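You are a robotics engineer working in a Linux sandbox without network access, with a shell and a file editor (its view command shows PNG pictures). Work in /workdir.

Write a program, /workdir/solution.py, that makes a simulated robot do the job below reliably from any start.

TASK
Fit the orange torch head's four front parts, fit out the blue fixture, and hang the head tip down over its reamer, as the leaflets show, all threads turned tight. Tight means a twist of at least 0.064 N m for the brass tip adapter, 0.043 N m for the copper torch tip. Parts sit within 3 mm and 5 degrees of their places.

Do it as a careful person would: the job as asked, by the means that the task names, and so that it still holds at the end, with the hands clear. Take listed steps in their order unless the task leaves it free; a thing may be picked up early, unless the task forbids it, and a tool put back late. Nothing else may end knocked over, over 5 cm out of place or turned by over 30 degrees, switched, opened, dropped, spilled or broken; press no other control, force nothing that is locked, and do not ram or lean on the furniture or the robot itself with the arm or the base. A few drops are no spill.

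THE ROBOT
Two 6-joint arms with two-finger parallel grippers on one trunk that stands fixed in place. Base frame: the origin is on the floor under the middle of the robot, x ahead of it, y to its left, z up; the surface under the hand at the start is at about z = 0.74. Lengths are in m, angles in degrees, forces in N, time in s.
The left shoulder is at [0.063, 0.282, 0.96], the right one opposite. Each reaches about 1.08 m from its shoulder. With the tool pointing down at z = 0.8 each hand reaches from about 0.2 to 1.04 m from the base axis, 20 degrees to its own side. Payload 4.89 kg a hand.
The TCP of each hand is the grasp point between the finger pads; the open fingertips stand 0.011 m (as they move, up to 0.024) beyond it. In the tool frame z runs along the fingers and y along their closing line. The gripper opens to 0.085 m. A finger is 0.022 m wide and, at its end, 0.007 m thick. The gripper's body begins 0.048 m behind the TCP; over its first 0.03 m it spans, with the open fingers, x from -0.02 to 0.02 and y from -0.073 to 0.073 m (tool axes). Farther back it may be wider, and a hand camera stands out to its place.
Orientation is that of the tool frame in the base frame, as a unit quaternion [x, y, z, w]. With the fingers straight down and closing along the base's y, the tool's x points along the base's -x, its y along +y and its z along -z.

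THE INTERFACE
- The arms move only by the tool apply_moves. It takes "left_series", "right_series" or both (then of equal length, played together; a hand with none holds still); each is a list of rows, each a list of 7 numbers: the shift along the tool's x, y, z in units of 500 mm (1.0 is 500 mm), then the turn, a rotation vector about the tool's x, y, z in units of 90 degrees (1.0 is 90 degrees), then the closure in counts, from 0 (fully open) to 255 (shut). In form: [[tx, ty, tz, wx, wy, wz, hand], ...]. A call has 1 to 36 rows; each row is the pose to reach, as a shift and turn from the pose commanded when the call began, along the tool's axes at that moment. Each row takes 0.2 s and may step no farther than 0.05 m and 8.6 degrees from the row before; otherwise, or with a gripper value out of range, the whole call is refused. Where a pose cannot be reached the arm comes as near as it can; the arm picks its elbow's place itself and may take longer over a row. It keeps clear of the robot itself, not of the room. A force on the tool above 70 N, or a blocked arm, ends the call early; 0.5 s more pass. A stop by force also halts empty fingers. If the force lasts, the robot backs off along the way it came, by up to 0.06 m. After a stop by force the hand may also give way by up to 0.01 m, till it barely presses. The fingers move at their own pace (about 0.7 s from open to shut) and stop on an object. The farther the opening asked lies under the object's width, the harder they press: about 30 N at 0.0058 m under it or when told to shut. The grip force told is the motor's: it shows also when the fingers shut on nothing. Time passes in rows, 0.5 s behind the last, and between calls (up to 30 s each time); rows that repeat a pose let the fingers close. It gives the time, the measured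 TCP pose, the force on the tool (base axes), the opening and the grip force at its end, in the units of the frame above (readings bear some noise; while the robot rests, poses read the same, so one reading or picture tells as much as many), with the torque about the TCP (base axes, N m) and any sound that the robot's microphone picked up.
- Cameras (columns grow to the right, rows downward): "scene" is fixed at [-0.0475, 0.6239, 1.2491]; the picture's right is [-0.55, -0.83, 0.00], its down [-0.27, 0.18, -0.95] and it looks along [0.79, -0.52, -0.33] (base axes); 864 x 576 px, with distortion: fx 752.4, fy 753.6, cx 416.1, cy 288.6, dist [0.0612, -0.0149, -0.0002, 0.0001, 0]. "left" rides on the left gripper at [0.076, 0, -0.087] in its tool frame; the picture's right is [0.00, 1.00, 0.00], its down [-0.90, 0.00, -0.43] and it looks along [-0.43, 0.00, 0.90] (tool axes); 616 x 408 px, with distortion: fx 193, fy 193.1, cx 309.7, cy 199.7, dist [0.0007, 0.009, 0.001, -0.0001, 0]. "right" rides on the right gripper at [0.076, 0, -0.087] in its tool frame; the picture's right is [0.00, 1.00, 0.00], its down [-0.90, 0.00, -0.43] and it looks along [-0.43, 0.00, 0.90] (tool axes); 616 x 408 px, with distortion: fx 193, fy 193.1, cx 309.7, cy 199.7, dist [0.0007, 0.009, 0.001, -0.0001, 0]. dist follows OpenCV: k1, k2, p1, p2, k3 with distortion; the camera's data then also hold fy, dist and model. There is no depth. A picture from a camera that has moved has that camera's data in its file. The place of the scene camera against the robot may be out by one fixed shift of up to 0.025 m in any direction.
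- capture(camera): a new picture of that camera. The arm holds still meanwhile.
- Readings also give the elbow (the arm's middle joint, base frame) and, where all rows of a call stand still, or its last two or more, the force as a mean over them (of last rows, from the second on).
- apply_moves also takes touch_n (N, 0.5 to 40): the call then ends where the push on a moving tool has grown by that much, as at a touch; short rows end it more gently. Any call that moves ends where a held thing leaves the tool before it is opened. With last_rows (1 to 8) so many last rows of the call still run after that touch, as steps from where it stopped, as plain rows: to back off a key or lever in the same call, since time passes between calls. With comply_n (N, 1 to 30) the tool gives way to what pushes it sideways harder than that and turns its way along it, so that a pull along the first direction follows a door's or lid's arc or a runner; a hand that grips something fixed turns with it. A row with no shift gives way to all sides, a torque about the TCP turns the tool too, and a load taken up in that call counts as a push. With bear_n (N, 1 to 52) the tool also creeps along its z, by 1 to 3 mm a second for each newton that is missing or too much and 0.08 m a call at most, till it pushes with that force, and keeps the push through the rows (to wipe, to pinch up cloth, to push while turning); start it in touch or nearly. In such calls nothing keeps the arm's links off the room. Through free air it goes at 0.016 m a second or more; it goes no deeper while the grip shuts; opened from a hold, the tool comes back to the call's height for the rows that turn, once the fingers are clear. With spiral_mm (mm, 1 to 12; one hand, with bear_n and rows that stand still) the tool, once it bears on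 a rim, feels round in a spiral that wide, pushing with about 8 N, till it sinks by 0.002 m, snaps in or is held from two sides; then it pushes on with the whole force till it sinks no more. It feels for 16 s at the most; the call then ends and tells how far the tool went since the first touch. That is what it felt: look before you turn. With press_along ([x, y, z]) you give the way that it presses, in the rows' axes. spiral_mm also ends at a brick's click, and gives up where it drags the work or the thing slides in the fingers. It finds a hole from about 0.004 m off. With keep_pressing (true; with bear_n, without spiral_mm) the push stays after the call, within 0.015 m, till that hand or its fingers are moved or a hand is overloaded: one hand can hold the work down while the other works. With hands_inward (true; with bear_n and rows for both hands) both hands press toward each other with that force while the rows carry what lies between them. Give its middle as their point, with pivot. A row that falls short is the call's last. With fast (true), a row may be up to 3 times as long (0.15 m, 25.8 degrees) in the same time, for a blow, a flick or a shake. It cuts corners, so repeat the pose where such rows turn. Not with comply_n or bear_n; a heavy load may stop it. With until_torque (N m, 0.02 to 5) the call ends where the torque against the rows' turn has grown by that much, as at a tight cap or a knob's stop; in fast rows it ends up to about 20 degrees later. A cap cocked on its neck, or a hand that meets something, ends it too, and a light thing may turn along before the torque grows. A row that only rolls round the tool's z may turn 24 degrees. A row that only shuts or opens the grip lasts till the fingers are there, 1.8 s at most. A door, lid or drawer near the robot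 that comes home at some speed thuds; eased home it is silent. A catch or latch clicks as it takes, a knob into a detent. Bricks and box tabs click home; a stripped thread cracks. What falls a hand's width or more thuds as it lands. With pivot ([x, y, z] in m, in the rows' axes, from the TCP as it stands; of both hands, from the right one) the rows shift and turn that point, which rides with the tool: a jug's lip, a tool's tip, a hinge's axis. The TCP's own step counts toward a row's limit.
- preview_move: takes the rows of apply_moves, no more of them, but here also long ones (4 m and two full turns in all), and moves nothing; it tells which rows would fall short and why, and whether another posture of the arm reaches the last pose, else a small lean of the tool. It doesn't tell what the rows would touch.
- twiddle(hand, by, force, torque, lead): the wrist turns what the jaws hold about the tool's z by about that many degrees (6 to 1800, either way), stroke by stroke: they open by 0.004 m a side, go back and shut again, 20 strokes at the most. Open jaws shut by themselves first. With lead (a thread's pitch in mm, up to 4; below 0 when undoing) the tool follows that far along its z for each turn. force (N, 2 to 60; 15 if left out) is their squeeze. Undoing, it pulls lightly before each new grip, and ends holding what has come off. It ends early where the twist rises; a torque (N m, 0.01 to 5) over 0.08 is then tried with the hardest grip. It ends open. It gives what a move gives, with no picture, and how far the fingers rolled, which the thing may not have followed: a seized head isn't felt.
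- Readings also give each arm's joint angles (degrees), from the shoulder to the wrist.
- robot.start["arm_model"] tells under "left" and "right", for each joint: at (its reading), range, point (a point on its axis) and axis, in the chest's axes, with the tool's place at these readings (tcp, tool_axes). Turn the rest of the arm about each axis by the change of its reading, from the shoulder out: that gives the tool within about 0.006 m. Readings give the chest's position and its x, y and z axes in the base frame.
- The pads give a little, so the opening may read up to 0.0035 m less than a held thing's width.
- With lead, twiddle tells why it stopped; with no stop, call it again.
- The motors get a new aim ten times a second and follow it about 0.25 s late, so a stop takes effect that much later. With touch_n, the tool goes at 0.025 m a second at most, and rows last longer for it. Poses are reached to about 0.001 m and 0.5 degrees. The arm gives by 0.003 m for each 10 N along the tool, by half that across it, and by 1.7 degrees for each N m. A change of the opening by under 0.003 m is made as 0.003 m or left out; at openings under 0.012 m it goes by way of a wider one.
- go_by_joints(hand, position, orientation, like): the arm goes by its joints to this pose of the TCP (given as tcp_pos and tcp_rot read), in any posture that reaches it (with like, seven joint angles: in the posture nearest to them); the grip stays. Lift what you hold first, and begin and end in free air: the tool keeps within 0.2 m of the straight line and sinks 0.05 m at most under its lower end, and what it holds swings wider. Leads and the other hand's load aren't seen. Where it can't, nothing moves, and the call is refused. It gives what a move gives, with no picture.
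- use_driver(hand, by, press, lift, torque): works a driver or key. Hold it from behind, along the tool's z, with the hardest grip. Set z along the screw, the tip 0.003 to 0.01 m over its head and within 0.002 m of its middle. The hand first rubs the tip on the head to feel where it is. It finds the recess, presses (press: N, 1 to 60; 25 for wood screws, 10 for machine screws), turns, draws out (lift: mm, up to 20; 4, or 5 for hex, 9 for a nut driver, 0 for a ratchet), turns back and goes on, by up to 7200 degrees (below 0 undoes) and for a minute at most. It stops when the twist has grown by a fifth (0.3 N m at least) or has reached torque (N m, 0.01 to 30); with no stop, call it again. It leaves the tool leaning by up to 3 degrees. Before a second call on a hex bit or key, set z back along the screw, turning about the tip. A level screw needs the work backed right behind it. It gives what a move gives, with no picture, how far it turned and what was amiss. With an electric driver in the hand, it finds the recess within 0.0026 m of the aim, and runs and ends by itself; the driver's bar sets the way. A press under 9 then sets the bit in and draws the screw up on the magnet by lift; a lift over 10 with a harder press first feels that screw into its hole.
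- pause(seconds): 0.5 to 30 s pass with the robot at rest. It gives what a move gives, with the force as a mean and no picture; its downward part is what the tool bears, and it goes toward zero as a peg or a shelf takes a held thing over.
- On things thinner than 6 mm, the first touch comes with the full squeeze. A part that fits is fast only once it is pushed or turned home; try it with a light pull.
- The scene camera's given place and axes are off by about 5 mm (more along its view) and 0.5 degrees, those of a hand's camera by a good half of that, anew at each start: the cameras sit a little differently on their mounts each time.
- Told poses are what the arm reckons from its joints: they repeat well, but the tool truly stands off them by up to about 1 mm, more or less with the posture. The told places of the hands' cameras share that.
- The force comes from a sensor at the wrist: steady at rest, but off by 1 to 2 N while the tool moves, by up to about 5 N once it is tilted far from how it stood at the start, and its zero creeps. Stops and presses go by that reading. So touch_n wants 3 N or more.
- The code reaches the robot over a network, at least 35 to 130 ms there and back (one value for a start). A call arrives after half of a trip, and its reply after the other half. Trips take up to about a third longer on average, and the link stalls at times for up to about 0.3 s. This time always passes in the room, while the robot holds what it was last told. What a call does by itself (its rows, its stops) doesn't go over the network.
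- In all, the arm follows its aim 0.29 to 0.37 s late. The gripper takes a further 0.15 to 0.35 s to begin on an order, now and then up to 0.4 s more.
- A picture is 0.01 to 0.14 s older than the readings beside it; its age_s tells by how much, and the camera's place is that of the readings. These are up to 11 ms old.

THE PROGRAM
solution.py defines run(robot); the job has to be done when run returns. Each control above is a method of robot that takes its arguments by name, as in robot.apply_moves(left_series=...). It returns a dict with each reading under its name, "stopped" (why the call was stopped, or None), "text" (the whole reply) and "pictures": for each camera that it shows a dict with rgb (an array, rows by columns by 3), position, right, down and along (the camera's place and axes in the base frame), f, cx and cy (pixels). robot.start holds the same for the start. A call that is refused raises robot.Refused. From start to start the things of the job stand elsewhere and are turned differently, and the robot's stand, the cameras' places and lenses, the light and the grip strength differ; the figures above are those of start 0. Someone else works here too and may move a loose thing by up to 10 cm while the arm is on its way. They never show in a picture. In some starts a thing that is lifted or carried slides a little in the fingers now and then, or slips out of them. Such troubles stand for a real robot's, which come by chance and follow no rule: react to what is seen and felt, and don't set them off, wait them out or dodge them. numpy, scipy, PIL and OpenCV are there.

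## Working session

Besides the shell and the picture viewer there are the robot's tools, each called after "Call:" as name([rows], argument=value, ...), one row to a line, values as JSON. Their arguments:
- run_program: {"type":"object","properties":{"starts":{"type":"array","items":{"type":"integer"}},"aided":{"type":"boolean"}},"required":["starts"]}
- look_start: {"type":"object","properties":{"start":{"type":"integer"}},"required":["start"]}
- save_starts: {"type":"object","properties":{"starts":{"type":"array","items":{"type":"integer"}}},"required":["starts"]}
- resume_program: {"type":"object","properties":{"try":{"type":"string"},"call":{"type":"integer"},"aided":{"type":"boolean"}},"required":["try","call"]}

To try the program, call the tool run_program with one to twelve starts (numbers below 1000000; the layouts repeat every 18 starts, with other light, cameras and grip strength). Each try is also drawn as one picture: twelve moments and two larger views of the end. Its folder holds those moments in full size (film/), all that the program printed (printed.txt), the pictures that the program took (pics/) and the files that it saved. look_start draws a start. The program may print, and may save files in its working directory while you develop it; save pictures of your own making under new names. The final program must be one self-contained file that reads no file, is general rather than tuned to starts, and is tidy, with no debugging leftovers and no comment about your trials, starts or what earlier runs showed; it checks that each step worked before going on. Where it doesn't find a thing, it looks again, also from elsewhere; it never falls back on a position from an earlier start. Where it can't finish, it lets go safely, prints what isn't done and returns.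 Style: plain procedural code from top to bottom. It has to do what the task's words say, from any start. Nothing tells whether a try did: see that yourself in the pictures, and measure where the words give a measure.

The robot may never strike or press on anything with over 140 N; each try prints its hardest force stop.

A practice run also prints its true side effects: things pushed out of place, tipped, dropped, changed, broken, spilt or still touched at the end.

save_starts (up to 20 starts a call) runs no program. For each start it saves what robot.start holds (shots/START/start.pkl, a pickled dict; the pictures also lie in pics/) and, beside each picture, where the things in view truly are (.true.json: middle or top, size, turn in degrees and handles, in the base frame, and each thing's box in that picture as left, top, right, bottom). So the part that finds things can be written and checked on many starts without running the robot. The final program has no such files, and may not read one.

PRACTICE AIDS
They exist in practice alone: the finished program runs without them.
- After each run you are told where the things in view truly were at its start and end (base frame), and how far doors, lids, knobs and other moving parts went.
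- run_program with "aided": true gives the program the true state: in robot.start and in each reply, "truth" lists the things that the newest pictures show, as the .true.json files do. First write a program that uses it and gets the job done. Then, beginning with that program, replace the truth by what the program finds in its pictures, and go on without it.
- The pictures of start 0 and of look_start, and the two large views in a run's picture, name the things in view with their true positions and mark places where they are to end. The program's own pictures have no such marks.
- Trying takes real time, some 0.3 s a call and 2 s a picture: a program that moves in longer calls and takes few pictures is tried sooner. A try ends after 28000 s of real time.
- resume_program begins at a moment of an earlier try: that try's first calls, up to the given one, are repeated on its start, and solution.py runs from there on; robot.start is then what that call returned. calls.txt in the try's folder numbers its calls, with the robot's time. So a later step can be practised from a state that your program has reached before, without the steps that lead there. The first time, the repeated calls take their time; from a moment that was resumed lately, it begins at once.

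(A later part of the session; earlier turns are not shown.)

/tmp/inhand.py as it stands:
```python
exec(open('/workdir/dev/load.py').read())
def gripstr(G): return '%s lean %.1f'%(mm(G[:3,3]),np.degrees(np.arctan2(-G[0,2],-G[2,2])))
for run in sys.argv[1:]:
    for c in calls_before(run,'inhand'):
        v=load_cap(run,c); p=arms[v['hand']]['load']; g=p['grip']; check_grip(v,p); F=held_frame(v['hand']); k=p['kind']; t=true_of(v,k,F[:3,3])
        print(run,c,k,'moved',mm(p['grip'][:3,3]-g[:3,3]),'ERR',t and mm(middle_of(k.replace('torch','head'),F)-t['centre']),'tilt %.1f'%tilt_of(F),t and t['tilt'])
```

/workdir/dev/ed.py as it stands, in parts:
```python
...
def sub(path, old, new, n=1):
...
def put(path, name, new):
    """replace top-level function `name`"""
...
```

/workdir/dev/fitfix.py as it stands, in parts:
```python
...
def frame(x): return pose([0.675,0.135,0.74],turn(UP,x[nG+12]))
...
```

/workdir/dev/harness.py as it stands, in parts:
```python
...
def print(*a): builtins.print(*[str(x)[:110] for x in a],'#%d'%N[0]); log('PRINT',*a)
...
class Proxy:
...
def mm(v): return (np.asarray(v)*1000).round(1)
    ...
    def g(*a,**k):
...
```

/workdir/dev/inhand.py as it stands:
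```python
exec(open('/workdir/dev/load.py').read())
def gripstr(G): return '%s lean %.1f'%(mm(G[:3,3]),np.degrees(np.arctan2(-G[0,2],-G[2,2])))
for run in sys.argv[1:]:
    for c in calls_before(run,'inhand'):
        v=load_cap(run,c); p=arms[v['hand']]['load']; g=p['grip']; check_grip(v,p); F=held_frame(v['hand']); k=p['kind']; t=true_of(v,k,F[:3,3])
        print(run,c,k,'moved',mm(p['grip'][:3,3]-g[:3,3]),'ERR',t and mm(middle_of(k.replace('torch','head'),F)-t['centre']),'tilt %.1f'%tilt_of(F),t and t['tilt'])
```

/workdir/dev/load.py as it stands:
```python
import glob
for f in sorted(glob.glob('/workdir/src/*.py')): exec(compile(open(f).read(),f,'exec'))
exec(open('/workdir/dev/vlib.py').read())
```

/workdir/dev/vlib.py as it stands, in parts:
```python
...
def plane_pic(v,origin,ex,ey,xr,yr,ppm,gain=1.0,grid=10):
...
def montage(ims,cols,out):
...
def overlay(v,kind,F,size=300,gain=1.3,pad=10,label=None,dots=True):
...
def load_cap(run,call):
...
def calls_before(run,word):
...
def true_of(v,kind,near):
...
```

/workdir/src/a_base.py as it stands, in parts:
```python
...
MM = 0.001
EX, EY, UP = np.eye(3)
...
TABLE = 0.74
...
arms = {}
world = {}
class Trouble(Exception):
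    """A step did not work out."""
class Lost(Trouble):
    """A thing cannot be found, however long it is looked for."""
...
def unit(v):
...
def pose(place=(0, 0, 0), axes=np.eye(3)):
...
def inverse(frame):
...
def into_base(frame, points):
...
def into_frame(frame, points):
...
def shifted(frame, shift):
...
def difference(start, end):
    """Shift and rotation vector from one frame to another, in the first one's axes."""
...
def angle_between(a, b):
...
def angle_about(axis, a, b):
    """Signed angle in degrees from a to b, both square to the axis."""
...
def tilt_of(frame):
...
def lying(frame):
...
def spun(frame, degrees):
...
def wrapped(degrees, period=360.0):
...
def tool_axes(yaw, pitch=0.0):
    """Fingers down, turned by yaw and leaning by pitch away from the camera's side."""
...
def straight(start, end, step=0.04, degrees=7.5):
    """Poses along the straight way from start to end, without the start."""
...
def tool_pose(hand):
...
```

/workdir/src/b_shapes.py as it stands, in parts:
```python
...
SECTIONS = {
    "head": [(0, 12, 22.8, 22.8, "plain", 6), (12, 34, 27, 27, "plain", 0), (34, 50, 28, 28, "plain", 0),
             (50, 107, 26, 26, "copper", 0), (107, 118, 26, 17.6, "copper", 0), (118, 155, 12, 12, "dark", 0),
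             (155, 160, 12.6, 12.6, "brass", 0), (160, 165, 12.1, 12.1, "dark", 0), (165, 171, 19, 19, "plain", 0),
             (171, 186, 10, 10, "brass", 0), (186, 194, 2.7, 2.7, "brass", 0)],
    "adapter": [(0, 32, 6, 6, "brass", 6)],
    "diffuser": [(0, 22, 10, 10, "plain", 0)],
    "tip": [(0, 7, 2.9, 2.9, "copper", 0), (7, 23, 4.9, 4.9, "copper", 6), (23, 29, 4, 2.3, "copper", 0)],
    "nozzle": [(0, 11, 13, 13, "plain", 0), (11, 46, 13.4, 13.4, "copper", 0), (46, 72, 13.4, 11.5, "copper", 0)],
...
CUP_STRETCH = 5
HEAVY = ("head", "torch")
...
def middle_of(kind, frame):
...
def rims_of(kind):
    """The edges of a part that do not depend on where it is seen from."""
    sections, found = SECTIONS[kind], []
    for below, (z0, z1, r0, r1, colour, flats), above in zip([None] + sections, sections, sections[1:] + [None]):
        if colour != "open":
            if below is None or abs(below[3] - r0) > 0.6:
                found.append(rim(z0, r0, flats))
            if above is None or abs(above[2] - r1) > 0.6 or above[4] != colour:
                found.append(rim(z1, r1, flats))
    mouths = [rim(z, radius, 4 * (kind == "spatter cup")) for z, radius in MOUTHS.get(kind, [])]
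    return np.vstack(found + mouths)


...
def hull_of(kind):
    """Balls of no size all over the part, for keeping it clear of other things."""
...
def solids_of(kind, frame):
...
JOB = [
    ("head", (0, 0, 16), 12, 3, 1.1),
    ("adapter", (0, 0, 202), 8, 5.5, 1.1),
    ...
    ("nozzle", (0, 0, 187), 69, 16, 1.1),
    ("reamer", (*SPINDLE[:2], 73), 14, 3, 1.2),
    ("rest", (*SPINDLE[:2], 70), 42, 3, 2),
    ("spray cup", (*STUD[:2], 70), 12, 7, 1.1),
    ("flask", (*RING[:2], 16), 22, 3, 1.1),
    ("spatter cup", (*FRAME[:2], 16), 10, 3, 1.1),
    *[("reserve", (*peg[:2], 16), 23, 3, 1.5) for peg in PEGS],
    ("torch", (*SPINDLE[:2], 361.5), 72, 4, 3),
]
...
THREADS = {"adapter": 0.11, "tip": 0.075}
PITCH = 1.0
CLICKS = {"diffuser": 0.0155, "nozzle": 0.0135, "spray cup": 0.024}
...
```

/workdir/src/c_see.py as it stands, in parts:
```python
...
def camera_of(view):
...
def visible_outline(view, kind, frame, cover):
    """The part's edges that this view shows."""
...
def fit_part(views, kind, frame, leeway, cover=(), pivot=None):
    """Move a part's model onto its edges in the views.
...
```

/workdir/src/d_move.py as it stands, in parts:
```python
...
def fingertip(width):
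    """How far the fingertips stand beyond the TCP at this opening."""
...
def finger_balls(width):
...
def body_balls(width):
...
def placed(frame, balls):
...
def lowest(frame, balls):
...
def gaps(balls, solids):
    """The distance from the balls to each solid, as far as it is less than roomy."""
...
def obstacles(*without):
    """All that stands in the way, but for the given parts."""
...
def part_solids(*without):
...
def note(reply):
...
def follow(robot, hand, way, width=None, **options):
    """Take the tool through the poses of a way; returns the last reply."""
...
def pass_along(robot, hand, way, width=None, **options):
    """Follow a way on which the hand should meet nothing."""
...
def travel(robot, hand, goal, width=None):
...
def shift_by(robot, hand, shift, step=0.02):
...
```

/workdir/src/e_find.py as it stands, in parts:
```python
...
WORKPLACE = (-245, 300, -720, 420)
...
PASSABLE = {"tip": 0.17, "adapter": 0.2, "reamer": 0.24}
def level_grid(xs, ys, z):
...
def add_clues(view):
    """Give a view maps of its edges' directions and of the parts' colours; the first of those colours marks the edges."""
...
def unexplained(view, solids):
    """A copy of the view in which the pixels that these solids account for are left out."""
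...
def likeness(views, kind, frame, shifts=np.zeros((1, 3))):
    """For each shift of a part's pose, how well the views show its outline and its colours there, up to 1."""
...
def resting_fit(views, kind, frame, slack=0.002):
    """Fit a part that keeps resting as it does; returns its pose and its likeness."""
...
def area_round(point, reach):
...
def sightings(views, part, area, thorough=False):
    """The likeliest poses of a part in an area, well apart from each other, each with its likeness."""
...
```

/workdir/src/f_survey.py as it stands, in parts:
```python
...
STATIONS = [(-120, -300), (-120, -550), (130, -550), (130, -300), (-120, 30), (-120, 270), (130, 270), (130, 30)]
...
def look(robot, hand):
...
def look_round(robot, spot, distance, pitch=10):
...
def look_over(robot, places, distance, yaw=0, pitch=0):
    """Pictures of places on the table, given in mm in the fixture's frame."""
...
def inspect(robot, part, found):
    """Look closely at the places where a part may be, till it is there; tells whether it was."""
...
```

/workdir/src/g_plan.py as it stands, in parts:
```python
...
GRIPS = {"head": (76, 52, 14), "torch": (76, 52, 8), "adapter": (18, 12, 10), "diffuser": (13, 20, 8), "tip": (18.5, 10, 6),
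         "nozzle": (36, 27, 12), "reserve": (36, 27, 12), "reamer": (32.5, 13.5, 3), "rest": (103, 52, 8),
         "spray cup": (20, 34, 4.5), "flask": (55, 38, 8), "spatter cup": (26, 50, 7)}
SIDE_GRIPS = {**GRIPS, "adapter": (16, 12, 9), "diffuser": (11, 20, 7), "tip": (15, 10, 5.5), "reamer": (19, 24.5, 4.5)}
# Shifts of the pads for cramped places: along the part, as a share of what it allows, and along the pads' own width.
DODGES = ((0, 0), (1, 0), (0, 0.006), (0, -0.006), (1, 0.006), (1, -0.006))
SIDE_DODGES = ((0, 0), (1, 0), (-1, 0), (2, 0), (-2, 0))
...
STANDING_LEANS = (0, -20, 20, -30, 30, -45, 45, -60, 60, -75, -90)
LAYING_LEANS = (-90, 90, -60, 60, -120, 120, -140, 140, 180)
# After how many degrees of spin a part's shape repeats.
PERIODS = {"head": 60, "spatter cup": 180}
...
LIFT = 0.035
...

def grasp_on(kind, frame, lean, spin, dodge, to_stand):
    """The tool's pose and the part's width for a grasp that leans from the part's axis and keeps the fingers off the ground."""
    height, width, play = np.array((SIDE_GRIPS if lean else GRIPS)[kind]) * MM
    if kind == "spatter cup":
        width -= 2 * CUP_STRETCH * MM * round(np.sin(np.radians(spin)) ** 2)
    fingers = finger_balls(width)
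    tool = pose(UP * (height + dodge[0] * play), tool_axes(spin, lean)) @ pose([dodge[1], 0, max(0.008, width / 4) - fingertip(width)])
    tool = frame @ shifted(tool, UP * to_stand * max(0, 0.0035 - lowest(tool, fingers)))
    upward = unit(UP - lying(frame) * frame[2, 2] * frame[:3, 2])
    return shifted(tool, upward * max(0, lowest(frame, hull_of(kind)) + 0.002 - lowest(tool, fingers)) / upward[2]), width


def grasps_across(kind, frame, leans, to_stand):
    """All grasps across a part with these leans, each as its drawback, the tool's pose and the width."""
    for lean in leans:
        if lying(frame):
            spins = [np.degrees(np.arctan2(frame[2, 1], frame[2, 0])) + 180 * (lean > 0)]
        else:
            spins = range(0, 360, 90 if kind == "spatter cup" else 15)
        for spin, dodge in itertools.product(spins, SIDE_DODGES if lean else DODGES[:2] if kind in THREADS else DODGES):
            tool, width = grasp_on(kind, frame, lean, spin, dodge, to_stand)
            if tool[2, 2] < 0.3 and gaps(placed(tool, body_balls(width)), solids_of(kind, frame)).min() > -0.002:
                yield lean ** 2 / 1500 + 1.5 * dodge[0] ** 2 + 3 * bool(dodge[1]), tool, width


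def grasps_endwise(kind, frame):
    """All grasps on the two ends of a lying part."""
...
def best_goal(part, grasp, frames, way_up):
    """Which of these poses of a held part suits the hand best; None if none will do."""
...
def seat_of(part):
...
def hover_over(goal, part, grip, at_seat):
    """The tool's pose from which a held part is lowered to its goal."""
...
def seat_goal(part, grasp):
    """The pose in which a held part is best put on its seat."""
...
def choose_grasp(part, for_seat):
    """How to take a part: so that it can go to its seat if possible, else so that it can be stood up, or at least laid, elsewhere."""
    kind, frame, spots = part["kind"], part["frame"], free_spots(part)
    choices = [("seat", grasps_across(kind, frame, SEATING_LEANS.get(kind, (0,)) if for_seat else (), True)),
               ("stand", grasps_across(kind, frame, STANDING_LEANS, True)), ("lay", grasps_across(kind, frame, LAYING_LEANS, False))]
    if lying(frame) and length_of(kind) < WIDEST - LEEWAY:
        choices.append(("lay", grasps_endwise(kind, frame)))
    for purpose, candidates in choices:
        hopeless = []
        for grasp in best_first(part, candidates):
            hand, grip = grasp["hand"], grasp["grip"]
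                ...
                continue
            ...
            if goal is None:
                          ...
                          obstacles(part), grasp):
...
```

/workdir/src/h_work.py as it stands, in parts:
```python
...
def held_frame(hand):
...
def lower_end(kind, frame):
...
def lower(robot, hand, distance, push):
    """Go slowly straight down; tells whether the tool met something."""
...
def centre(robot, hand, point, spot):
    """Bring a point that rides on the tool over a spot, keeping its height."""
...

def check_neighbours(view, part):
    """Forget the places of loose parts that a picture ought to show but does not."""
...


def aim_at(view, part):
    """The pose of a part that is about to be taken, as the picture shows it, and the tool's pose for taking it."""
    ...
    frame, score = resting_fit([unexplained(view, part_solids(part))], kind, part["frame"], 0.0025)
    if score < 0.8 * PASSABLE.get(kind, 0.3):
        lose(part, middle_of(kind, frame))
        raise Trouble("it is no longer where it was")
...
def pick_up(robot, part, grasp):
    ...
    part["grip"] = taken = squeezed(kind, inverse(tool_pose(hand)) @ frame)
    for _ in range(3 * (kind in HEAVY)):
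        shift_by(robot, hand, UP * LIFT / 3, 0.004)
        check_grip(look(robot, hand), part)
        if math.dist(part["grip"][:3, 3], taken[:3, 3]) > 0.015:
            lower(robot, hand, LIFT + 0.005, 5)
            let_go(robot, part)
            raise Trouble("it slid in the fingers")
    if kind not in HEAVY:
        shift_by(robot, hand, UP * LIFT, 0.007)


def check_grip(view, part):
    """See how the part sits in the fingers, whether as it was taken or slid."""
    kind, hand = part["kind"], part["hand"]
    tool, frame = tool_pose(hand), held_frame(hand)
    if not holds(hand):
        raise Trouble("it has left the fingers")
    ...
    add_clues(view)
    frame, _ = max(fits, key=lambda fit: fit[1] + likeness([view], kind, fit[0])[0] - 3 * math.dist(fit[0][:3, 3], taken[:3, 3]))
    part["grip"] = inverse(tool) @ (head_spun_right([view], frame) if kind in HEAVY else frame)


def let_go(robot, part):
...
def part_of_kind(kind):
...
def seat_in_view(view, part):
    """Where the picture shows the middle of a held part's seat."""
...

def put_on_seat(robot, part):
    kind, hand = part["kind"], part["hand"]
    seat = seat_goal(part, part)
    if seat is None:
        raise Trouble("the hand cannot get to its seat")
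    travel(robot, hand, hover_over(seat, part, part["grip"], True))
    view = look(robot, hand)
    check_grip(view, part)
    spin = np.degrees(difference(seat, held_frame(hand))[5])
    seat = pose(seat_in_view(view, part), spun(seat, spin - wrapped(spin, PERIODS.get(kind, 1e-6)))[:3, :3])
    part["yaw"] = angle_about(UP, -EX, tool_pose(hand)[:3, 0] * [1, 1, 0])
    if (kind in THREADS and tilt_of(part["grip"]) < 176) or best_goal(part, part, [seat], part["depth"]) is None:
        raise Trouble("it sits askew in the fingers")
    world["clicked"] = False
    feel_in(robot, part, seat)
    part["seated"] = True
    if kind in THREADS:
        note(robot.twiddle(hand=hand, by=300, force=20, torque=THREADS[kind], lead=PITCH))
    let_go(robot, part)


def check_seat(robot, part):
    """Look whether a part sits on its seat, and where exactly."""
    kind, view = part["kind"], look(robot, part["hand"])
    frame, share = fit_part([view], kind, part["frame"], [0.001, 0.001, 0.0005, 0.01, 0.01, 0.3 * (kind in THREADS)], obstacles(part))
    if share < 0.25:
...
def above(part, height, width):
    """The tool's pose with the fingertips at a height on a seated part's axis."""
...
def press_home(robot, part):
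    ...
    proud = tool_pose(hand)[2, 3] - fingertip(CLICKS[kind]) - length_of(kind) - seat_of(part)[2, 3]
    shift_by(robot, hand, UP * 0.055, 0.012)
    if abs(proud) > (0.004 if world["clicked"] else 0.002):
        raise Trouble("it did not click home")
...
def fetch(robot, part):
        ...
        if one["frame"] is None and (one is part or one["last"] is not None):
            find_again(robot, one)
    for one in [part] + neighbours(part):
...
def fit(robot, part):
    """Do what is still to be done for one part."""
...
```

```bash
cd /workdir && cat > /tmp/e.py <<'E'
import sys; sys.path.insert(0,'/workdir/dev')
from ed import *
sub('b','("head", (0, 0, 16), 12, 3, 1.1)','("head", (0, 0, 16), 12, 5.5, 1.1)')
sub('b','73), 14, 3, 1.2)','73), 14, 7, 1.2)')
sub('b','70), 42, 3, 2)','70), 42, 8, 2)')
sub('b','16), 22, 3, 1.1)','16), 22, 11, 1.1)')
sub('b','16), 10, 3, 1.1)','16), 10, 4, 1.1)')
sub('b','16), 23, 3, 1.5)','16), 23, 11, 1.5)')
sub('b','361.5), 72, 4, 3)','361.5), 72, 15, 3)')
put('g','grasp_on','''
def grasp_on(kind, frame, lean, spin, dodge, to_stand, slanted):
    """The tool's pose and the part's width for a grasp that leans from the part's axis and keeps the fingers off the ground."""
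    height, width, play = np.array((SIDE_GRIPS if lean else GRIPS)[kind]) * MM
    if kind == "spatter cup":
        width -= 2 * CUP_STRETCH * MM * round(np.sin(np.radians(spin)) ** 2)
    fingers, beyond = finger_balls(width), 0.0035 if slanted else max(0.008, width / 4)
    tool = pose(UP * (height + dodge[0] * play), tool_axes(spin, lean)) @ pose([dodge[1], 0, beyond - fingertip(width)])
    tool = frame @ shifted(tool, UP * to_stand * max(0, 0.0035 - lowest(tool, fingers)))
    upward = np.cross(tool[:3, 1], frame[:3, 2]) if lying(frame) else UP
    return shifted(tool, upward * max(0, lowest(frame, hull_of(kind)) + 0.002 - lowest(tool, fingers)) / upward[2]), width
''')
put('g','grasps_across','''
def grasps_across(kind, frame, leans, to_stand, slanted=False):
    """All grasps across a part with these leans, each as its drawback, the tool's pose and the width.

    Slanted ones come from aside and use the very fingertips, for a part that lies against something.
    """
    for lean in leans:
        if lying(frame):
            spins = np.degrees(np.arctan2(frame[2, 1], frame[2, 0])) + 180 * (lean > 0) + np.array(SLANTS if slanted else [0])
        else:
            spins = range(0, 360, 90 if kind == "spatter cup" else 15)
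        for spin, dodge in itertools.product(spins, SIDE_DODGES if lean else DODGES[:2] if kind in THREADS else DODGES):
            tool, width = grasp_on(kind, frame, lean, spin, dodge, to_stand, slanted)
            if tool[2, 2] < 0.3 and gaps(placed(tool, body_balls(width)), solids_of(kind, frame)).min() > -0.002:
                yield lean ** 2 / 1500 + 1.5 * dodge[0] ** 2 + 3 * bool(dodge[1]), tool, width
''')
sub('g','''"reamer": (19, 24.5, 4.5)}''','''"reamer": (19, 24.5, 4.5),
              "flask": (38, 38, 14)}''')
sub('g','''LAYING_LEANS = (-90, 90, -60, 60, -120, 120, -140, 140, 180)
''','''LAYING_LEANS = (-90, 90, -60, 60, -120, 120, -140, 140, -40, 40, 180)
SLANTS = (0, 18, -18, 32, -32)
''')
sub('g','''        choices.append(("lay", grasps_endwise(kind, frame)))
''','''        choices.append(("lay", grasps_endwise(kind, frame)))
    if lying(frame) and kind != "spatter cup":
        choices.append(("lay", grasps_across(kind, frame, LAYING_LEANS, False, slanted=True)))
''')
# neighbours check moves to the survey
src=open('/workdir/src/h_work.py').read()
a=src.index('def check_neighbours'); b=src.index('def aim_at'); cn=src[a:b]
open('/workdir/src/h_work.py','w').write(src[:a]+src[b:])
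put('f','find_again',cn+'''
def found_in(robot, part, views, area, thorough):
    """Search fresh views for a part; tells whether it was there."""
    for view in views:
        check_neighbours(view, part)
    return inspect(robot, part, sightings(views, part, area, thorough))


def find_again(robot, part):
    """Search for a part round where it last was, then all over the table, twice."""
    if part["last"] is not None:
        spot = np.r_[part["last"][:2], TABLE]
        if found_in(robot, part, look_round(robot, spot, 0.25, 0), area_round(spot, 140), True):
            return
    for yaw in (0, 90):
        views = look_over(robot, STATIONS, 0.26, yaw) + look_over(robot, [(0, 130), (0, -130), (0, -400)], 0.26, -90)
        if found_in(robot, part, views, WORKPLACE, yaw > 0):
            return
    raise Lost("the %s is nowhere to be seen" % part["kind"])
''')
sub('h','''    if score < 0.8 * PASSABLE.get(kind, 0.3):
''','''    confirmed = part["last"] is not None and math.dist(part["last"], middle_of(kind, frame)) < 0.005
    if score < (0.5 if confirmed else 0.8) * PASSABLE.get(kind, 0.3):
''')
sub('h','''    for _ in range(3 * (kind in HEAVY)):
        shift_by(robot, hand, UP * LIFT / 3, 0.004)
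        check_grip(look(robot, hand), part)
        if math.dist(part["grip"][:3, 3], taken[:3, 3]) > 0.015:
            lower(robot, hand, LIFT + 0.005, 5)
            let_go(robot, part)
            raise Trouble("it slid in the fingers")
    if kind not in HEAVY:
        shift_by(robot, hand, UP * LIFT, 0.007)
''','''    shift_by(robot, hand, UP * LIFT, 0.007)
    if kind in HEAVY:
        check_grip(look(robot, hand), part)
        if math.dist(part["grip"][:3, 3], taken[:3, 3]) > 0.02 and not lying(frame):
            feel_in(robot, dict(world["steps"][0], hand=hand, grip=part["grip"]), frame, 24)
            let_go(robot, part)
            raise Trouble("it slid in the fingers")
''')
sub('h','''    frame, _ = max(fits, key=lambda fit: fit[1] + likeness([view], kind, fit[0])[0] - 3 * math.dist(fit[0][:3, 3], taken[:3, 3]))
''','''    frame, _ = max(fits, key=lambda fit: fit[1] + likeness([view], kind, fit[0])[0]
                   - 3 * math.dist(fit[0][:3, 3], taken[:3, 3]) - 0.008 * angle_between(fit[0][:3, 2], taken[:3, 2]))
''')
put('h','feel_in','''
def feel_in(robot, part, seat, tries):
    """Lower a held part onto its seat; where it lands on the rim, lift it and try right beside. Tells whether it went on."""
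    kind, hand = part["kind"], part["hand"]
    end, aim = into_frame(seat @ inverse(part["grip"]), lower_end(kind, seat)), lower_end(kind, seat)
    pass_along(robot, hand, straight(tool_pose(hand), shifted(seat, UP * (part["depth"] + 0.005)) @ inverse(part["grip"]), 0.008, 3))
    pattern = level_grid(np.arange(-6, 6.1, 0.25), np.arange(-6, 6.1, 0.25), 0).reshape(-1, 3)
    pattern = pattern[np.argsort(np.linalg.norm(pattern, axis=1))] * part["step"]
    spots, ledge = aim + pattern, part["depth"]
    for _ in range(tries):
        centre(robot, hand, end, spots[0])
        lower(robot, hand, into_base(tool_pose(hand), end)[2] - aim[2] + 0.005, 6 if kind in (*THREADS, *CLICKS, "torch") else 3.5)
        reached = into_base(tool_pose(hand), end)
        if reached[2] - aim[2] < part["home"]:
            return True
        if reached[2] - aim[2] < ledge - 0.004:
            spots, ledge = reached + pattern, reached[2] - aim[2]
        for tried, apart in ((spots[0], 0.5), (reached, 0.9)):
            spots = spots[np.linalg.norm((spots - tried)[:, :2], axis=1) > apart * part["step"]]
        shift_by(robot, hand, UP * 0.004)
    return False
''')
put('h','put_on_seat','''
def put_on_seat(robot, part):
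    kind, hand = part["kind"], part["hand"]
    seat = seat_goal(part, part)
    if seat is None:
        raise Trouble("the hand cannot get to its seat")
    travel(robot, hand, hover_over(seat, part, part["grip"], True))
    world["clicked"] = False
    for tries in (6, 10, 24):
        view = look(robot, hand)
        check_grip(view, part)
        spin = np.degrees(difference(seat, held_frame(hand))[5])
        seat = pose(seat_in_view(view, part), spun(seat, spin - wrapped(spin, PERIODS.get(kind, 1e-6)))[:3, :3])
        if (kind in THREADS and tilt_of(part["grip"]) < 176) or best_goal(part, part, [seat], part["depth"]) is None:
            raise Trouble("it sits askew in the fingers")
        if feel_in(robot, part, seat, tries):
            break
        shift_by(robot, hand, UP * (hover_over(seat, part, part["grip"], True) - tool_pose(hand))[2, 3], 0.008)
    else:
        raise Trouble("it would not go onto its seat")
    part.update(seated=True, yaw=angle_about(UP, -EX, tool_pose(hand)[:3, 0] * [1, 1, 0]))
    if kind in THREADS:
        note(robot.twiddle(hand=hand, by=300, force=20, torque=THREADS[kind], lead=PITCH))
    let_go(robot, part)
''')
sub('h','''    shift_by(robot, hand, UP * 0.055, 0.012)
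    if abs(proud)''','''    away = shifted(tool_pose(hand), UP * 0.055)
    if follow(robot, hand, straight(tool_pose(hand), away, 0.012))["stopped"]:
        pass_along(robot, hand, straight(tool_pose(hand), away, 0.012))
    if abs(proud)''')
E
python3 /tmp/e.py && cat > /tmp/t.py <<'E'
exec(open('/workdir/dev/load.py').read())
# chance level of check_seat's share
for run in ('017_start0','017_start14','017_start3','015_start11'):
    out={}
    for c in calls_before(run,'seated'):
        v=load_cap(run,c)
        for p in world['steps'][5:-1]:
            k=p['kind']; F=seat_of(p)
            if p['frame'] is not None and p['seated']: F=pose(np.r_[p['frame'][:2,3],F[2,3]],p['frame'][:3,:3])
            if math.dist(camera_of(v)[:3,3],middle_of(k,F))>.25 or len(visible_outline(v,k,F,obstacles(p)))<20: continue
            f,s=fit_part([v],k,F,[0.001,0.001,0.0005,0.01,0.01,0],obstacles(p))
            out.setdefault((k,p['seated']),[]).append(round(float(s),2))
    print(run,{k:(min(x) if k[1] else max(x),len(x)) for k,x in sorted(out.items())})
E
OMP_NUM_THREADS=1 python3 /tmp/t.py; OMP_NUM_THREADS=1 python3 /tmp/inhand.py 017_start14 017_start2 | cut -c1-140
```

```text
017_start0 {('flask', False): (0.31, 3), ('flask', True): (0.63, 3), ('reamer', True): (0.7, 1), ('reserve', False): (0.2, 18), ('reserve', True): (0.43, 5), ('rest', False): (0.1, 1), ('rest', True): (0.42, 10), ('spatter cup', False): (0.66, 4), ('spatter cup', True): (0.83, 3), ('spray cup', False): (0.08, 1), ('spray cup', True): (0.69, 5)}
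017_start14 {('flask', False): (0.26, 2), ('flask', True): (0.69, 2), ('reamer', True): (0.69, 1), ('reserve', False): (0.21, 16), ('reserve', True): (0.38, 6), ('rest', False): (0.09, 1), ('rest', True): (0.64, 9), ('spatter cup', False): (0.71, 3), ('spatter cup', True): (0.76, 3), ('spray cup', False): (0.13, 1), ('spray cup', True): (0.82, 4)}
017_start3 {('flask', False): (0.24, 2), ('flask', True): (0.58, 3), ('reamer', True): (0.7, 1), ('reserve', False): (0.27, 16), ('reserve', True): (0.33, 5), ('rest', False): (0.13, 1), ('rest', True): (0.6, 9), ('spatter cup', False): (0.67, 3), ('spatter cup', True): (0.79, 3), ('spray cup', False): (0.13, 1), ('spray cup', True): (0.69, 5)}
015_start11 {('flask', False): (0.24, 2), ('flask', True): (0.69, 3), ('reamer', True): (0.67, 1), ('reserve', False): (0.26, 17), ('reserve', True): (0.4, 5), ('rest', False): (0.12, 1), ('rest', True): (0.24, 9), ('spatter cup', False): (0.64, 3), ('spatter cup', True): (0.85, 3), ('spray cup', False): (0.15, 1), ('spray cup', True): (0.28, 5)}
017_start14 68 adapter moved [ 0.5  0.2 -0. ] ERR [-2.9  0.7  1.6] tilt 0.3 0
017_start14 81 adapter moved [-1.3  0.3 -0.3] ERR [ 0.7 -0.1  0.5] tilt 0.3 0
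017_start14 111 diffuser moved [-0.1  0.2  0. ] ERR [ 1.1  0.4 -0.5] tilt 0.0 0
017_start14 131 tip moved [1.3 0.3 0.2] ERR [ 0.2 -0.1  0.7] tilt 0.2 0
017_start14 154 nozzle moved [-0.4  1.  -0.4] ERR [ 1.1  0.3 -0.3] tilt 0.5 1
017_start14 177 reamer moved [-0.3  0.2 -0.7] ERR [-0.2  0.9  0.3] tilt 0.1 1
017_start14 192 reamer moved [-0.5  0.1  0. ] ERR [ 0.9 -0.8 -0.7] tilt 0.2 0
017_start14 208 rest moved [-0.1 -0.1  0.2] ERR [-0.1 -0.7  0.4] tilt 0.4 0
017_start14 226 spray cup moved [-0.1 -0.2  0.1] ERR [-0.6  0.2 -0.1] tilt 0.3 0
017_start14 248 flask moved [ 0.2 -0.1  0.2] ERR [ 0.  -0.1  0.3] tilt 0.5 0
017_start14 263 spatter cup moved [-1.7  0.3  6.4] ERR [ 1.6 -0.4 -0.8] tilt 0.3 0
017_start14 283 reserve moved [-0.3  0.7 -0.1] ERR [ 0.4 -0.   0.9] tilt 0.4 1
017_start14 301 reserve moved [0.4 0.1 0. ] ERR [-0.3  0.1  0.8] tilt 0.2 0
017_start14 322 reserve moved [0.5 0.7 0.2] ERR [0.3 0.4 1.2] tilt 0.1 0
017_start14 338 torch moved [ 0.1  0.6 -0.4] ERR [-0.8  1.9 -0.4] tilt 0.1 0
017_start14 340 torch moved [-0.4  0.2  0.9] ERR [-0.8  1.9  0.1] tilt 0.3 0
017_start14 342 torch moved [ 0.4  0.2 -0.1] ERR [-0.6  1.8  0.4] tilt 0.3 0
017_start14 344 torch moved [1.1 0.9 1. ] ERR [-1.2  0.6 -2.4] tilt 179.7 180
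017_start2 61 adapter moved [ 0.8 -0.3  0.2] ERR [-0.2 -0.3  0.8] tilt 0.4 0
017_start2 85 diffuser moved [0.6 0.1 0.1] ERR [ 1.1 -0.6 -0.7] tilt 0.2 1
017_start2 108 tip moved [ 1.2 -0.5  1. ] ERR [ 1.  -0.8  0. ] tilt 89.0 91
017_start2 120 tip moved [-2.3 -0.3  4.5] ERR [ 3.  -1.2 -0. ] tilt 7.5 1
017_start2 135 tip moved [-0.3 -0.2 -0. ] ERR [-0.1 -0.4 -0. ] tilt 0.2 0
017_start2 163 nozzle moved [ 0.3 -0.3  0. ] ERR [-0.3 -0.1  0.4] tilt 0.0 0
017_start2 187 reamer moved [-0.5  0.4 -0.9] ERR [-0.3 -1.1  1.3] tilt 89.8 90
017_start2 203 reamer moved [-0.1 -0.6 -0.1] ERR [ 1.  -1.4 -0.6] tilt 0.3 1
017_start2 218 reamer moved [-0.1 -0.1  0. ] ERR [ 0.7 -0.3 -0.2] tilt 0.1 1
017_start2 232 rest moved [ 0.6 -0.1  0.1] ERR [ 0.5 -0.1 -0.4] tilt 0.1 0
017_start2 272 spray cup moved [-0.4 -0.4 -0.3] ERR [ 1.5 -1.6 -0. ] tilt 0.3 1
017_start2 285 spray cup moved [0.4 0.3 0.1] ERR [ 0.3 -0.7 -0.3] tilt 0.4 1
```

```bash
cd /workdir && cat > /tmp/t.py <<'E'
exec(open('/workdir/dev/load.py').read())
ims=[]
v=load_cap('017_start2',120); p=arms[v['hand']]['load']; F0=held_frame(v['hand'])
ims.append(overlay(v,'tip',F0,400,dots=False)); ims.append(overlay(v,'tip',F0,400))
check_grip(v,p); ims.append(overlay(v,'tip',held_frame(v['hand']),400))
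for c in calls_before('017_start2','pregrasp tip')[:2]:
    v=load_cap('017_start2',c); p=part_of_kind('tip'); F,s=resting_fit([unexplained(v,part_solids(p))],'tip',p['frame'],.0025)
    ims.append(overlay(v,'tip',F,300,dots=False,pad=6)); ims.append(overlay(v,'tip',F,300,label='%.2f'%s,pad=6))
montage(ims[:3],3,'/workdir/v/b.png'); montage(ims[3:],4,'/workdir/v/c.png'); montage([Image.open('/workdir/v/b.png'),Image.open('/workdir/v/c.png')],1,'/workdir/v/a.png')
E
OMP_NUM_THREADS=1 python3 /tmp/t.py; grep -E "tip" runs/017_start2/log.txt | grep -E "grasp|inhand" | cut -c1-220; sed -n '/MARK tip 112/,/MARK tip 124/p' runs/017_start2/log.txt | grep "#" | cut -c1-150
```

```text
(1200, 400)
(1200, 300)
(1200, 700)
  grasp tip lay left cost 11.1 room 0.02 [ 8.  14.5 20.9] lean 0.0 side nan
  pregrasp tip like 0.21 moved [2.7 0.9 0. ] [811.2 151.  744.8] tilt 90.0 az -83 ERR [ 1.2 -0.  -0.2] true tilt 90
  inhand tip [ 8.  14.5 20.4] lean 142.6 side -89.7 -> [ 9.2 14.  21.4] lean 52.7 side -87.6 shares 0.63 0.83 [534.   48.2 774. ] tilt 89.0 az -108 ERR [ 1.  -0.8  0. ] true tilt 91
  grasp tip stand left cost 8.5 room 0.02 [ 4.5  0.  34.7] lean 45.0 side -0.0
  pregrasp tip like 0.16 moved [-1.3 -0.8 -0. ] [533.1  47.5 744.9] tilt 90.2 az -108 ERR [-0.9 -1.5 -0.1] true tilt 90
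  inhand tip [ 4.5 -0.  34.9] lean 44.9 side 0.0 -> [ 2.2 -0.3 39.4] lean 37.4 side 0.1 shares 0.27 0.61 [537.   47.8 783. ] tilt 7.5 az 160 ERR [ 3.  -1.2 -0. ] true tilt 1
  grasp tip seat left cost 0.7 room 0.02 [ 0. -0. 35.] lean 0.0 side -0.0
  pregrasp tip like 0.51 moved [-4.2  1.5  0. ] [529.6  49.7 754.5] tilt 0.0 az 65 ERR [ 0.6 -0.3  0.5] true tilt 0
  inhand tip [-0.3  0.  34.8] lean -0.1 side 0.0 -> [-0.6 -0.2 34.7] lean -0.1 side 0.0 shares 0.63 0.77 [ 723.9   35.6 1019. ] tilt 0.2 az 127 ERR [-0.1 -0.4 -0. ] true tilt 0
   #113 t526  l n19 [0.5175, 0.0019, 0.8012] F[-1.6, 2.5, -1.1] w30.0 g0 
   #114 capture left
   #115 t529  l n3 [0.5222, 0.0149, 0.7867] F[-2.0, 2.8, 0.1] w30.0 g0 
   #116 t531 {'touch_n': 6} l n8 [0.5296, 0.0344, 0.7664] F[-2.8, 2.9, -0.7] w30.0 g0 
   #117 t533  l n1 [0.5296, 0.0344, 0.7663] F[-2.7, 3.0, -0.7] w10.7 g25 
   #118 t535  l n5 [0.5292, 0.0345, 0.8011] F[-2.3, 3.6, -2.1] w10.7 g25 
   #119 t542  l n25 [0.5143, 0.0564, 0.7981] F[0.1, -1.9, -3.1] w10.7 g24 
   #120 capture left
   #121 t545 {'touch_n': 5} l n7 [0.513, 0.0564, 0.7778] F[-0.3, -1.9, -2.4] w10.7 g25 
   #122 t547 {'touch_n': 3} l n16 [0.5131, 0.0562, 0.7727] F[0.4, -1.6, -1.6] w10.7 g25 stopped in row 9 (left hand): TOUCH
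   #123 t549  l n1 [0.5131, 0.0562, 0.7727] F[0.2, -1.5, -2.5] w21.6 g0 
   #124 t551  l n5 [0.4851, 0.0668, 0.8124] F[-0.2, -2.2, -3.7] w21.6 g0 
```

View /workdir/v/a.png

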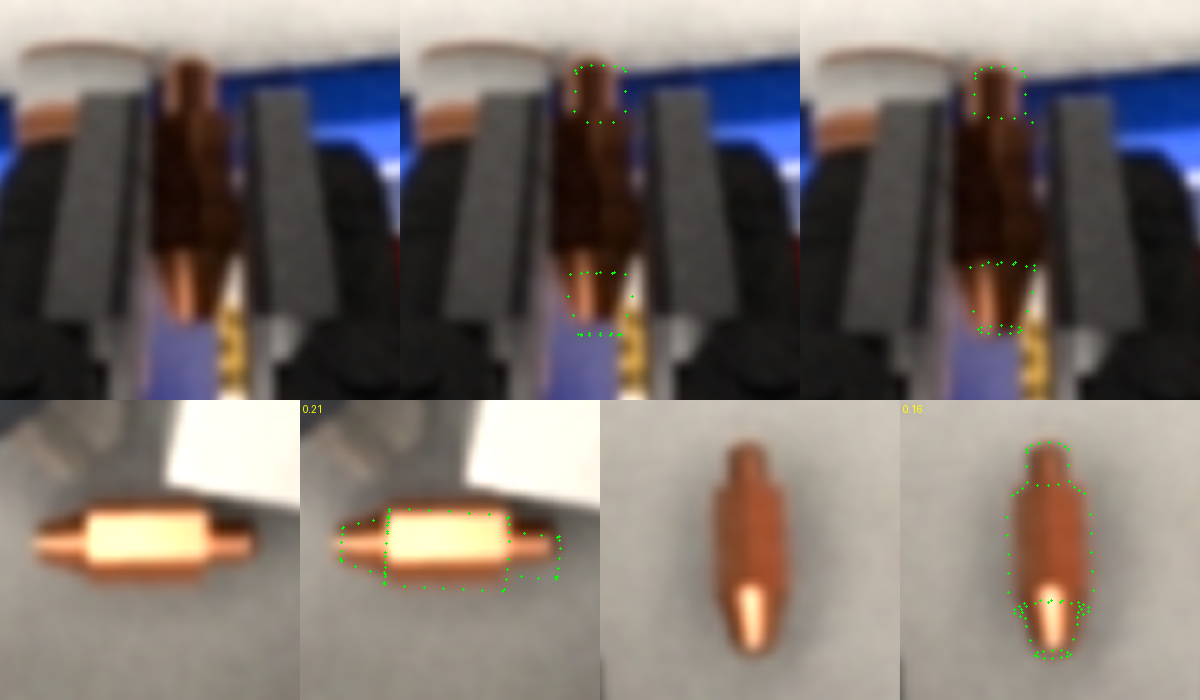

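```bash
cd /workdir && cat > /tmp/t.py <<'E'
exec(open('/workdir/dev/load.py').read())
ims=[]
for c in calls_before('017_start2','pregrasp tip')[:2]:
    v=load_cap('017_start2',c); p=part_of_kind('tip'); F,s=resting_fit([unexplained(v,part_solids(p))],'tip',p['frame'],.0025)
    print(true_of(v,'tip',F[:3,3]))
    ims.append(plane_pic(v,F[:3,3],F[:3,2],np.cross(UP,F[:3,2]),(-4,34),(-9,9),15,1.2,2))
v=load_cap('017_start2',120); F=held_frame(v['hand'])
ims.append(plane_pic(v,F[:3,3],F[:3,2],tool_pose(v['hand'])[:3,1],(-4,34),(-9,9),15,1.8,2))
v=load_cap('017_start2',108); p=arms[v['hand']]['load']; check_grip(v,p); F=held_frame(v['hand'])
ims.append(plane_pic(v,F[:3,3],F[:3,2],unit(np.cross(F[:3,2],camera_of(v)[:3,3]-F[:3,3])),(-4,34),(-9,9),15,1.5,2))
montage(ims,2,'/workdir/v/a.png')
E
OMP_NUM_THREADS=1 python3 /tmp/t.py; for r in 017_start0 017_start2 017_start3 017_start14; do grep -B2 "inhand tip" runs/$r/log.txt | grep -o "w[0-9.]* g[0-9]*"; done | tr '\n' ' '; echo;  for r in 017_start0 017_start2 017_start3 017_start14; do grep -B2 "inhand adapter" runs/$r/log.txt | grep -o "w[0-9.]* g[0-9]*"; done | tr '\n' ' '
```

```text
{'name': 'copper torch tip', 'centre': [0.81, 0.151, 0.745], 'size': [0.011, 0.01, 0.029], 'yaw': 11.0, 'tilt': 90, 'foot_top_z': [0.74, 0.75]}
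{'name': 'copper torch tip', 'centre': [0.534, 0.049, 0.745], 'size': [0.011, 0.01, 0.029], 'yaw': -18.0, 'tilt': 90, 'foot_top_z': [0.74, 0.75]}
(1140, 540)
w10.8 g29 w29.2 g24 w10.7 g24 w9.7 g25 w10.8 g36 w9.6 g28 
w12.0 g30 w12.0 g25 w12.0 g36 w12.0 g28 w12.0 g28 
```

View /workdir/v/a.png

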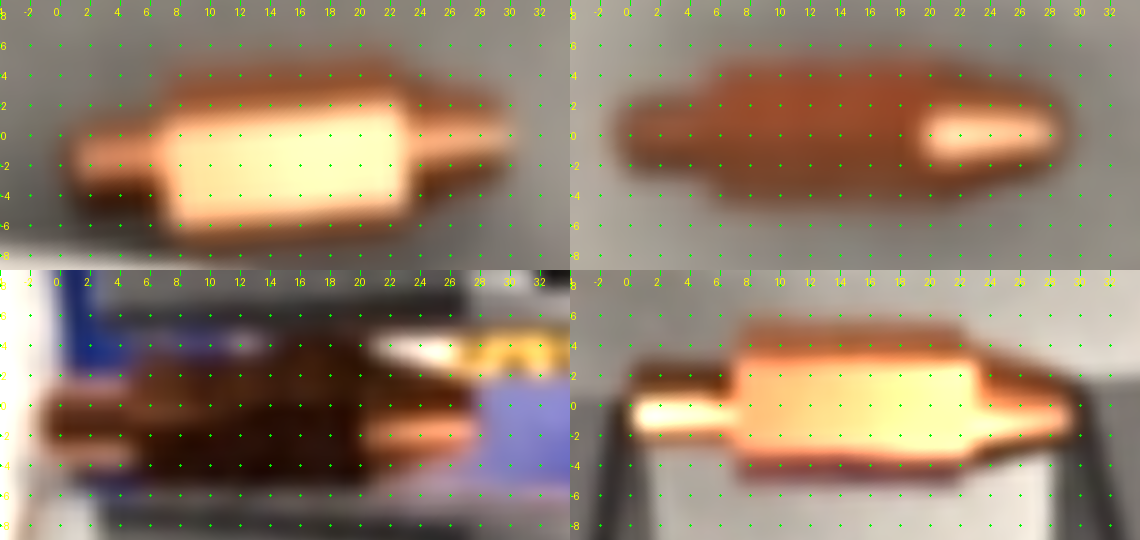

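```bash
cd /workdir && cat > /tmp/t.py <<'E'
exec(open('/workdir/dev/load.py').read())
for S in ([(0,7,2.9,2.9),(7,23,4.9,4.9),(23,29,4,2.3)],[(0,7,2.7,2.7),(7,22,4.7,4.7),(22,29,4.4,2.3)],[(0,7,2.7,2.7),(7,22,4.7,4.7),(22,29,4.05,2.3)],[(0,7,2.5,2.5),(7,22,4.55,4.55),(22,29,4.4,2.1)]):
    SECTIONS['tip']=[(*s,'copper',f) for s,f in zip(S,(0,6,0))]
    for f in (rims_of,skin_of,hull_of): f.cache_clear()
    o=[];h=[]
    for run in ('017_start2','017_start0','017_start3','017_start14','015_start11'):
        for c in calls_before(run,'pregrasp tip'):
            v=load_cap(run,c); p=part_of_kind('tip'); F,s=resting_fit([unexplained(v,part_solids(p))],'tip',p['frame'],.0025); o.append('%.2f'%s)
        for c in calls_before(run,'inhand tip'):
            v=load_cap(run,c); p=arms[v['hand']]['load']; g=p['grip']; check_grip(v,p); h.append('%s/%.0f'%(mm(p['grip'][:3,3]-g[:3,3]),angle_between(g[:3,2],p['grip'][:3,2])))
    print(S,*o,'\n',*h)
E
OMP_NUM_THREADS=1 python3 /tmp/t.py
```

```text
[(0, 7, 2.9, 2.9), (7, 23, 4.9, 4.9), (23, 29, 4, 2.3)] 0.21 0.16 0.51 0.54 0.53 0.53 0.59 
 [ 1.2 -0.5  1. ]/2 [-2.3 -0.3  4.5]/8 [-0.3 -0.2 -0. ]/0 [-0.3 -0.2 -0.1]/0 [-0.1 -0.  -0. ]/0 [1.3 0.3 0.2]/0 [0.2 0.5 0. ]/0
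[(0, 7, 2.7, 2.7), (7, 22, 4.7, 4.7), (22, 29, 4.4, 2.3)] 0.26 0.40 0.55 0.51 0.48 0.53 0.54 
 [ 1.1 -0.6  0.9]/3 [-1.5 -0.2  3.6]/3 [-0.3 -0.2 -0. ]/0 [-0.4 -0.3 -0.1]/0 [-0.1 -0.  -0. ]/0 [0.  0.3 1. ]/2 [-0.   0.6  0. ]/0
[(0, 7, 2.7, 2.7), (7, 22, 4.7, 4.7), (22, 29, 4.05, 2.3)] 0.23 0.23 0.51 0.55 0.54 0.57 0.59 
 [ 1.1 -1.   0.9]/3 [-1.3 -0.2  3.3]/2 [-0.3 -0.2 -0. ]/0 [-0.3 -0.3 -0.1]/0 [-0.1 -0.  -0. ]/0 [1.1 0.3 0.2]/0 [-0.   0.6  0. ]/0
[(0, 7, 2.5, 2.5), (7, 22, 4.55, 4.55), (22, 29, 4.4, 2.1)] 0.25 0.39 0.54 0.51 0.50 0.52 0.55 
 [ 1.5 -0.6  1.3]/4 [-0.9 -0.1  2.7]/3 [-0.4 -0.1 -0.1]/0 [-0.3 -0.2 -0. ]/0 [-0.1  0.  -0. ]/0 [0.8 0.4 0.2]/0 [-0.1  0.5  0. ]/0
```

```bash
cd /workdir && cat > /tmp/e.py <<'E'
import sys; sys.path.insert(0,'/workdir/dev')
from ed import *
sub('b','''or above[4] != colour:''','''or above[4:] != (colour, flats):''')
sub('b','''[(0, 7, 2.9, 2.9, "copper", 0), (7, 23, 4.9, 4.9, "copper", 6), (23, 29, 4, 2.3, "copper", 0)]''','''[(0, 7, 2.6, 2.6, "copper", 0), (7, 22, 4.7, 4.7, "copper", 6), (22, 29, 4.4, 2.2, "copper", 0)]''')
E
python3 /tmp/e.py; sed -i 's/^for S in .*/for S in ([(0,7,2.6,2.6),(7,22,4.7,4.7),(22,29,4.4,2.2)],[(0,7,2.7,2.7),(7,22.5,4.7,4.7),(22.5,29,4.3,2.3)]):/' /tmp/t.py; OMP_NUM_THREADS=1 python3 /tmp/t.py
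cat > /tmp/t2.py <<'E'
exec(open('/workdir/dev/load.py').read())
for run in ('017_start0','017_start14','017_start3'):
    out={}
    for c in calls_before(run,'seated'):
        v=load_cap(run,c); add_clues(v)
        p=[p for p in world['steps'] if p['seated']][-1]; k=p['kind']
        f,s=fit_part([v],k,p['frame'],[0.001,0.001,0.0005,0.01,0.01,.3*(k in THREADS)],obstacles(p))
        print(k[:6],'%.2f/%.2f'%(s,likeness([v],k,f)[0]),end=' ')
        if k=='flask':
            p=part_of_kind('spatter cup'); f,s=fit_part([v],'spatter cup',seat_of(p),[0.001,0.001,0.0005,0.01,0.01,0],obstacles(p)); print('(nocup %.2f/%.2f)'%(s,likeness([v],'spatter cup',f)[0]),end=' ')
    print()
E
OMP_NUM_THREADS=1 python3 /tmp/t2.py
```

```text
[(0, 7, 2.6, 2.6), (7, 22, 4.7, 4.7), (22, 29, 4.4, 2.2)] 0.20 0.27 0.52 0.56 0.55 0.57 0.58 
 [ 1.2 -0.8  1. ]/3 [-1.  -0.2  2.7]/3 [-0.4 -0.2 -0.1]/0 [-0.4 -0.3 -0.1]/0 [-0.1 -0.  -0. ]/0 [1.  0.4 0.2]/0 [-0.1  0.6  0. ]/0
[(0, 7, 2.7, 2.7), (7, 22.5, 4.7, 4.7), (22.5, 29, 4.3, 2.3)] 0.24 0.27 0.53 0.56 0.54 0.57 0.59 
 [ 1.4 -0.6  0.9]/3 [-1.4 -0.2  3.2]/4 [-0.3 -0.2 -0. ]/0 [-0.3 -0.3 -0. ]/0 [-0.1 -0.  -0. ]/0 [1.2 0.3 0.2]/0 [-0.   0.6  0. ]/0
adapte 0.75/0.44 adapte 0.73/0.45 diffus 0.87/0.58 diffus 0.87/0.59 tip 0.77/0.43 tip 0.68/0.42 nozzle 0.84/0.48 nozzle 0.83/0.43 reamer 0.70/0.60 rest 0.69/0.68 spray  0.75/0.69 spray  0.68/0.67 spray  0.70/0.70 flask 0.73/0.68 (nocup 0.66/0.17) spatte 0.84/0.70 reserv 0.62/0.53 reserv 0.68/0.61 reserv 0.64/0.59 torch 0.70/0.54 
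adapte 0.80/0.48 adapte 0.75/0.44 diffus 0.85/0.61 diffus 0.90/0.59 tip 0.69/0.48 tip 0.73/0.46 nozzle 0.88/0.51 nozzle 0.87/0.48 reamer 0.70/0.60 rest 0.71/0.70 spray  0.82/0.71 spray  0.89/0.74 flask 0.75/0.69 (nocup 0.71/0.17) spatte 0.84/0.68 reserv 0.66/0.54 reserv 0.68/0.58 reserv 0.66/0.62 torch 0.68/0.55 
adapte 0.88/0.55 adapte 0.79/0.49 diffus 0.85/0.59 diffus 0.88/0.59 tip 0.77/0.43 tip 0.58/0.28 nozzle 0.89/0.51 nozzle 0.88/0.50 reamer 0.69/0.60 rest 0.65/0.67 spray  0.76/0.71 spray  0.69/0.69 flask 0.65/0.68 (nocup 0.67/0.17) spatte 0.86/0.69 reserv 0.58/0.54 reserv 0.71/0.62 reserv 0.68/0.57 torch 0.69/0.53 
```

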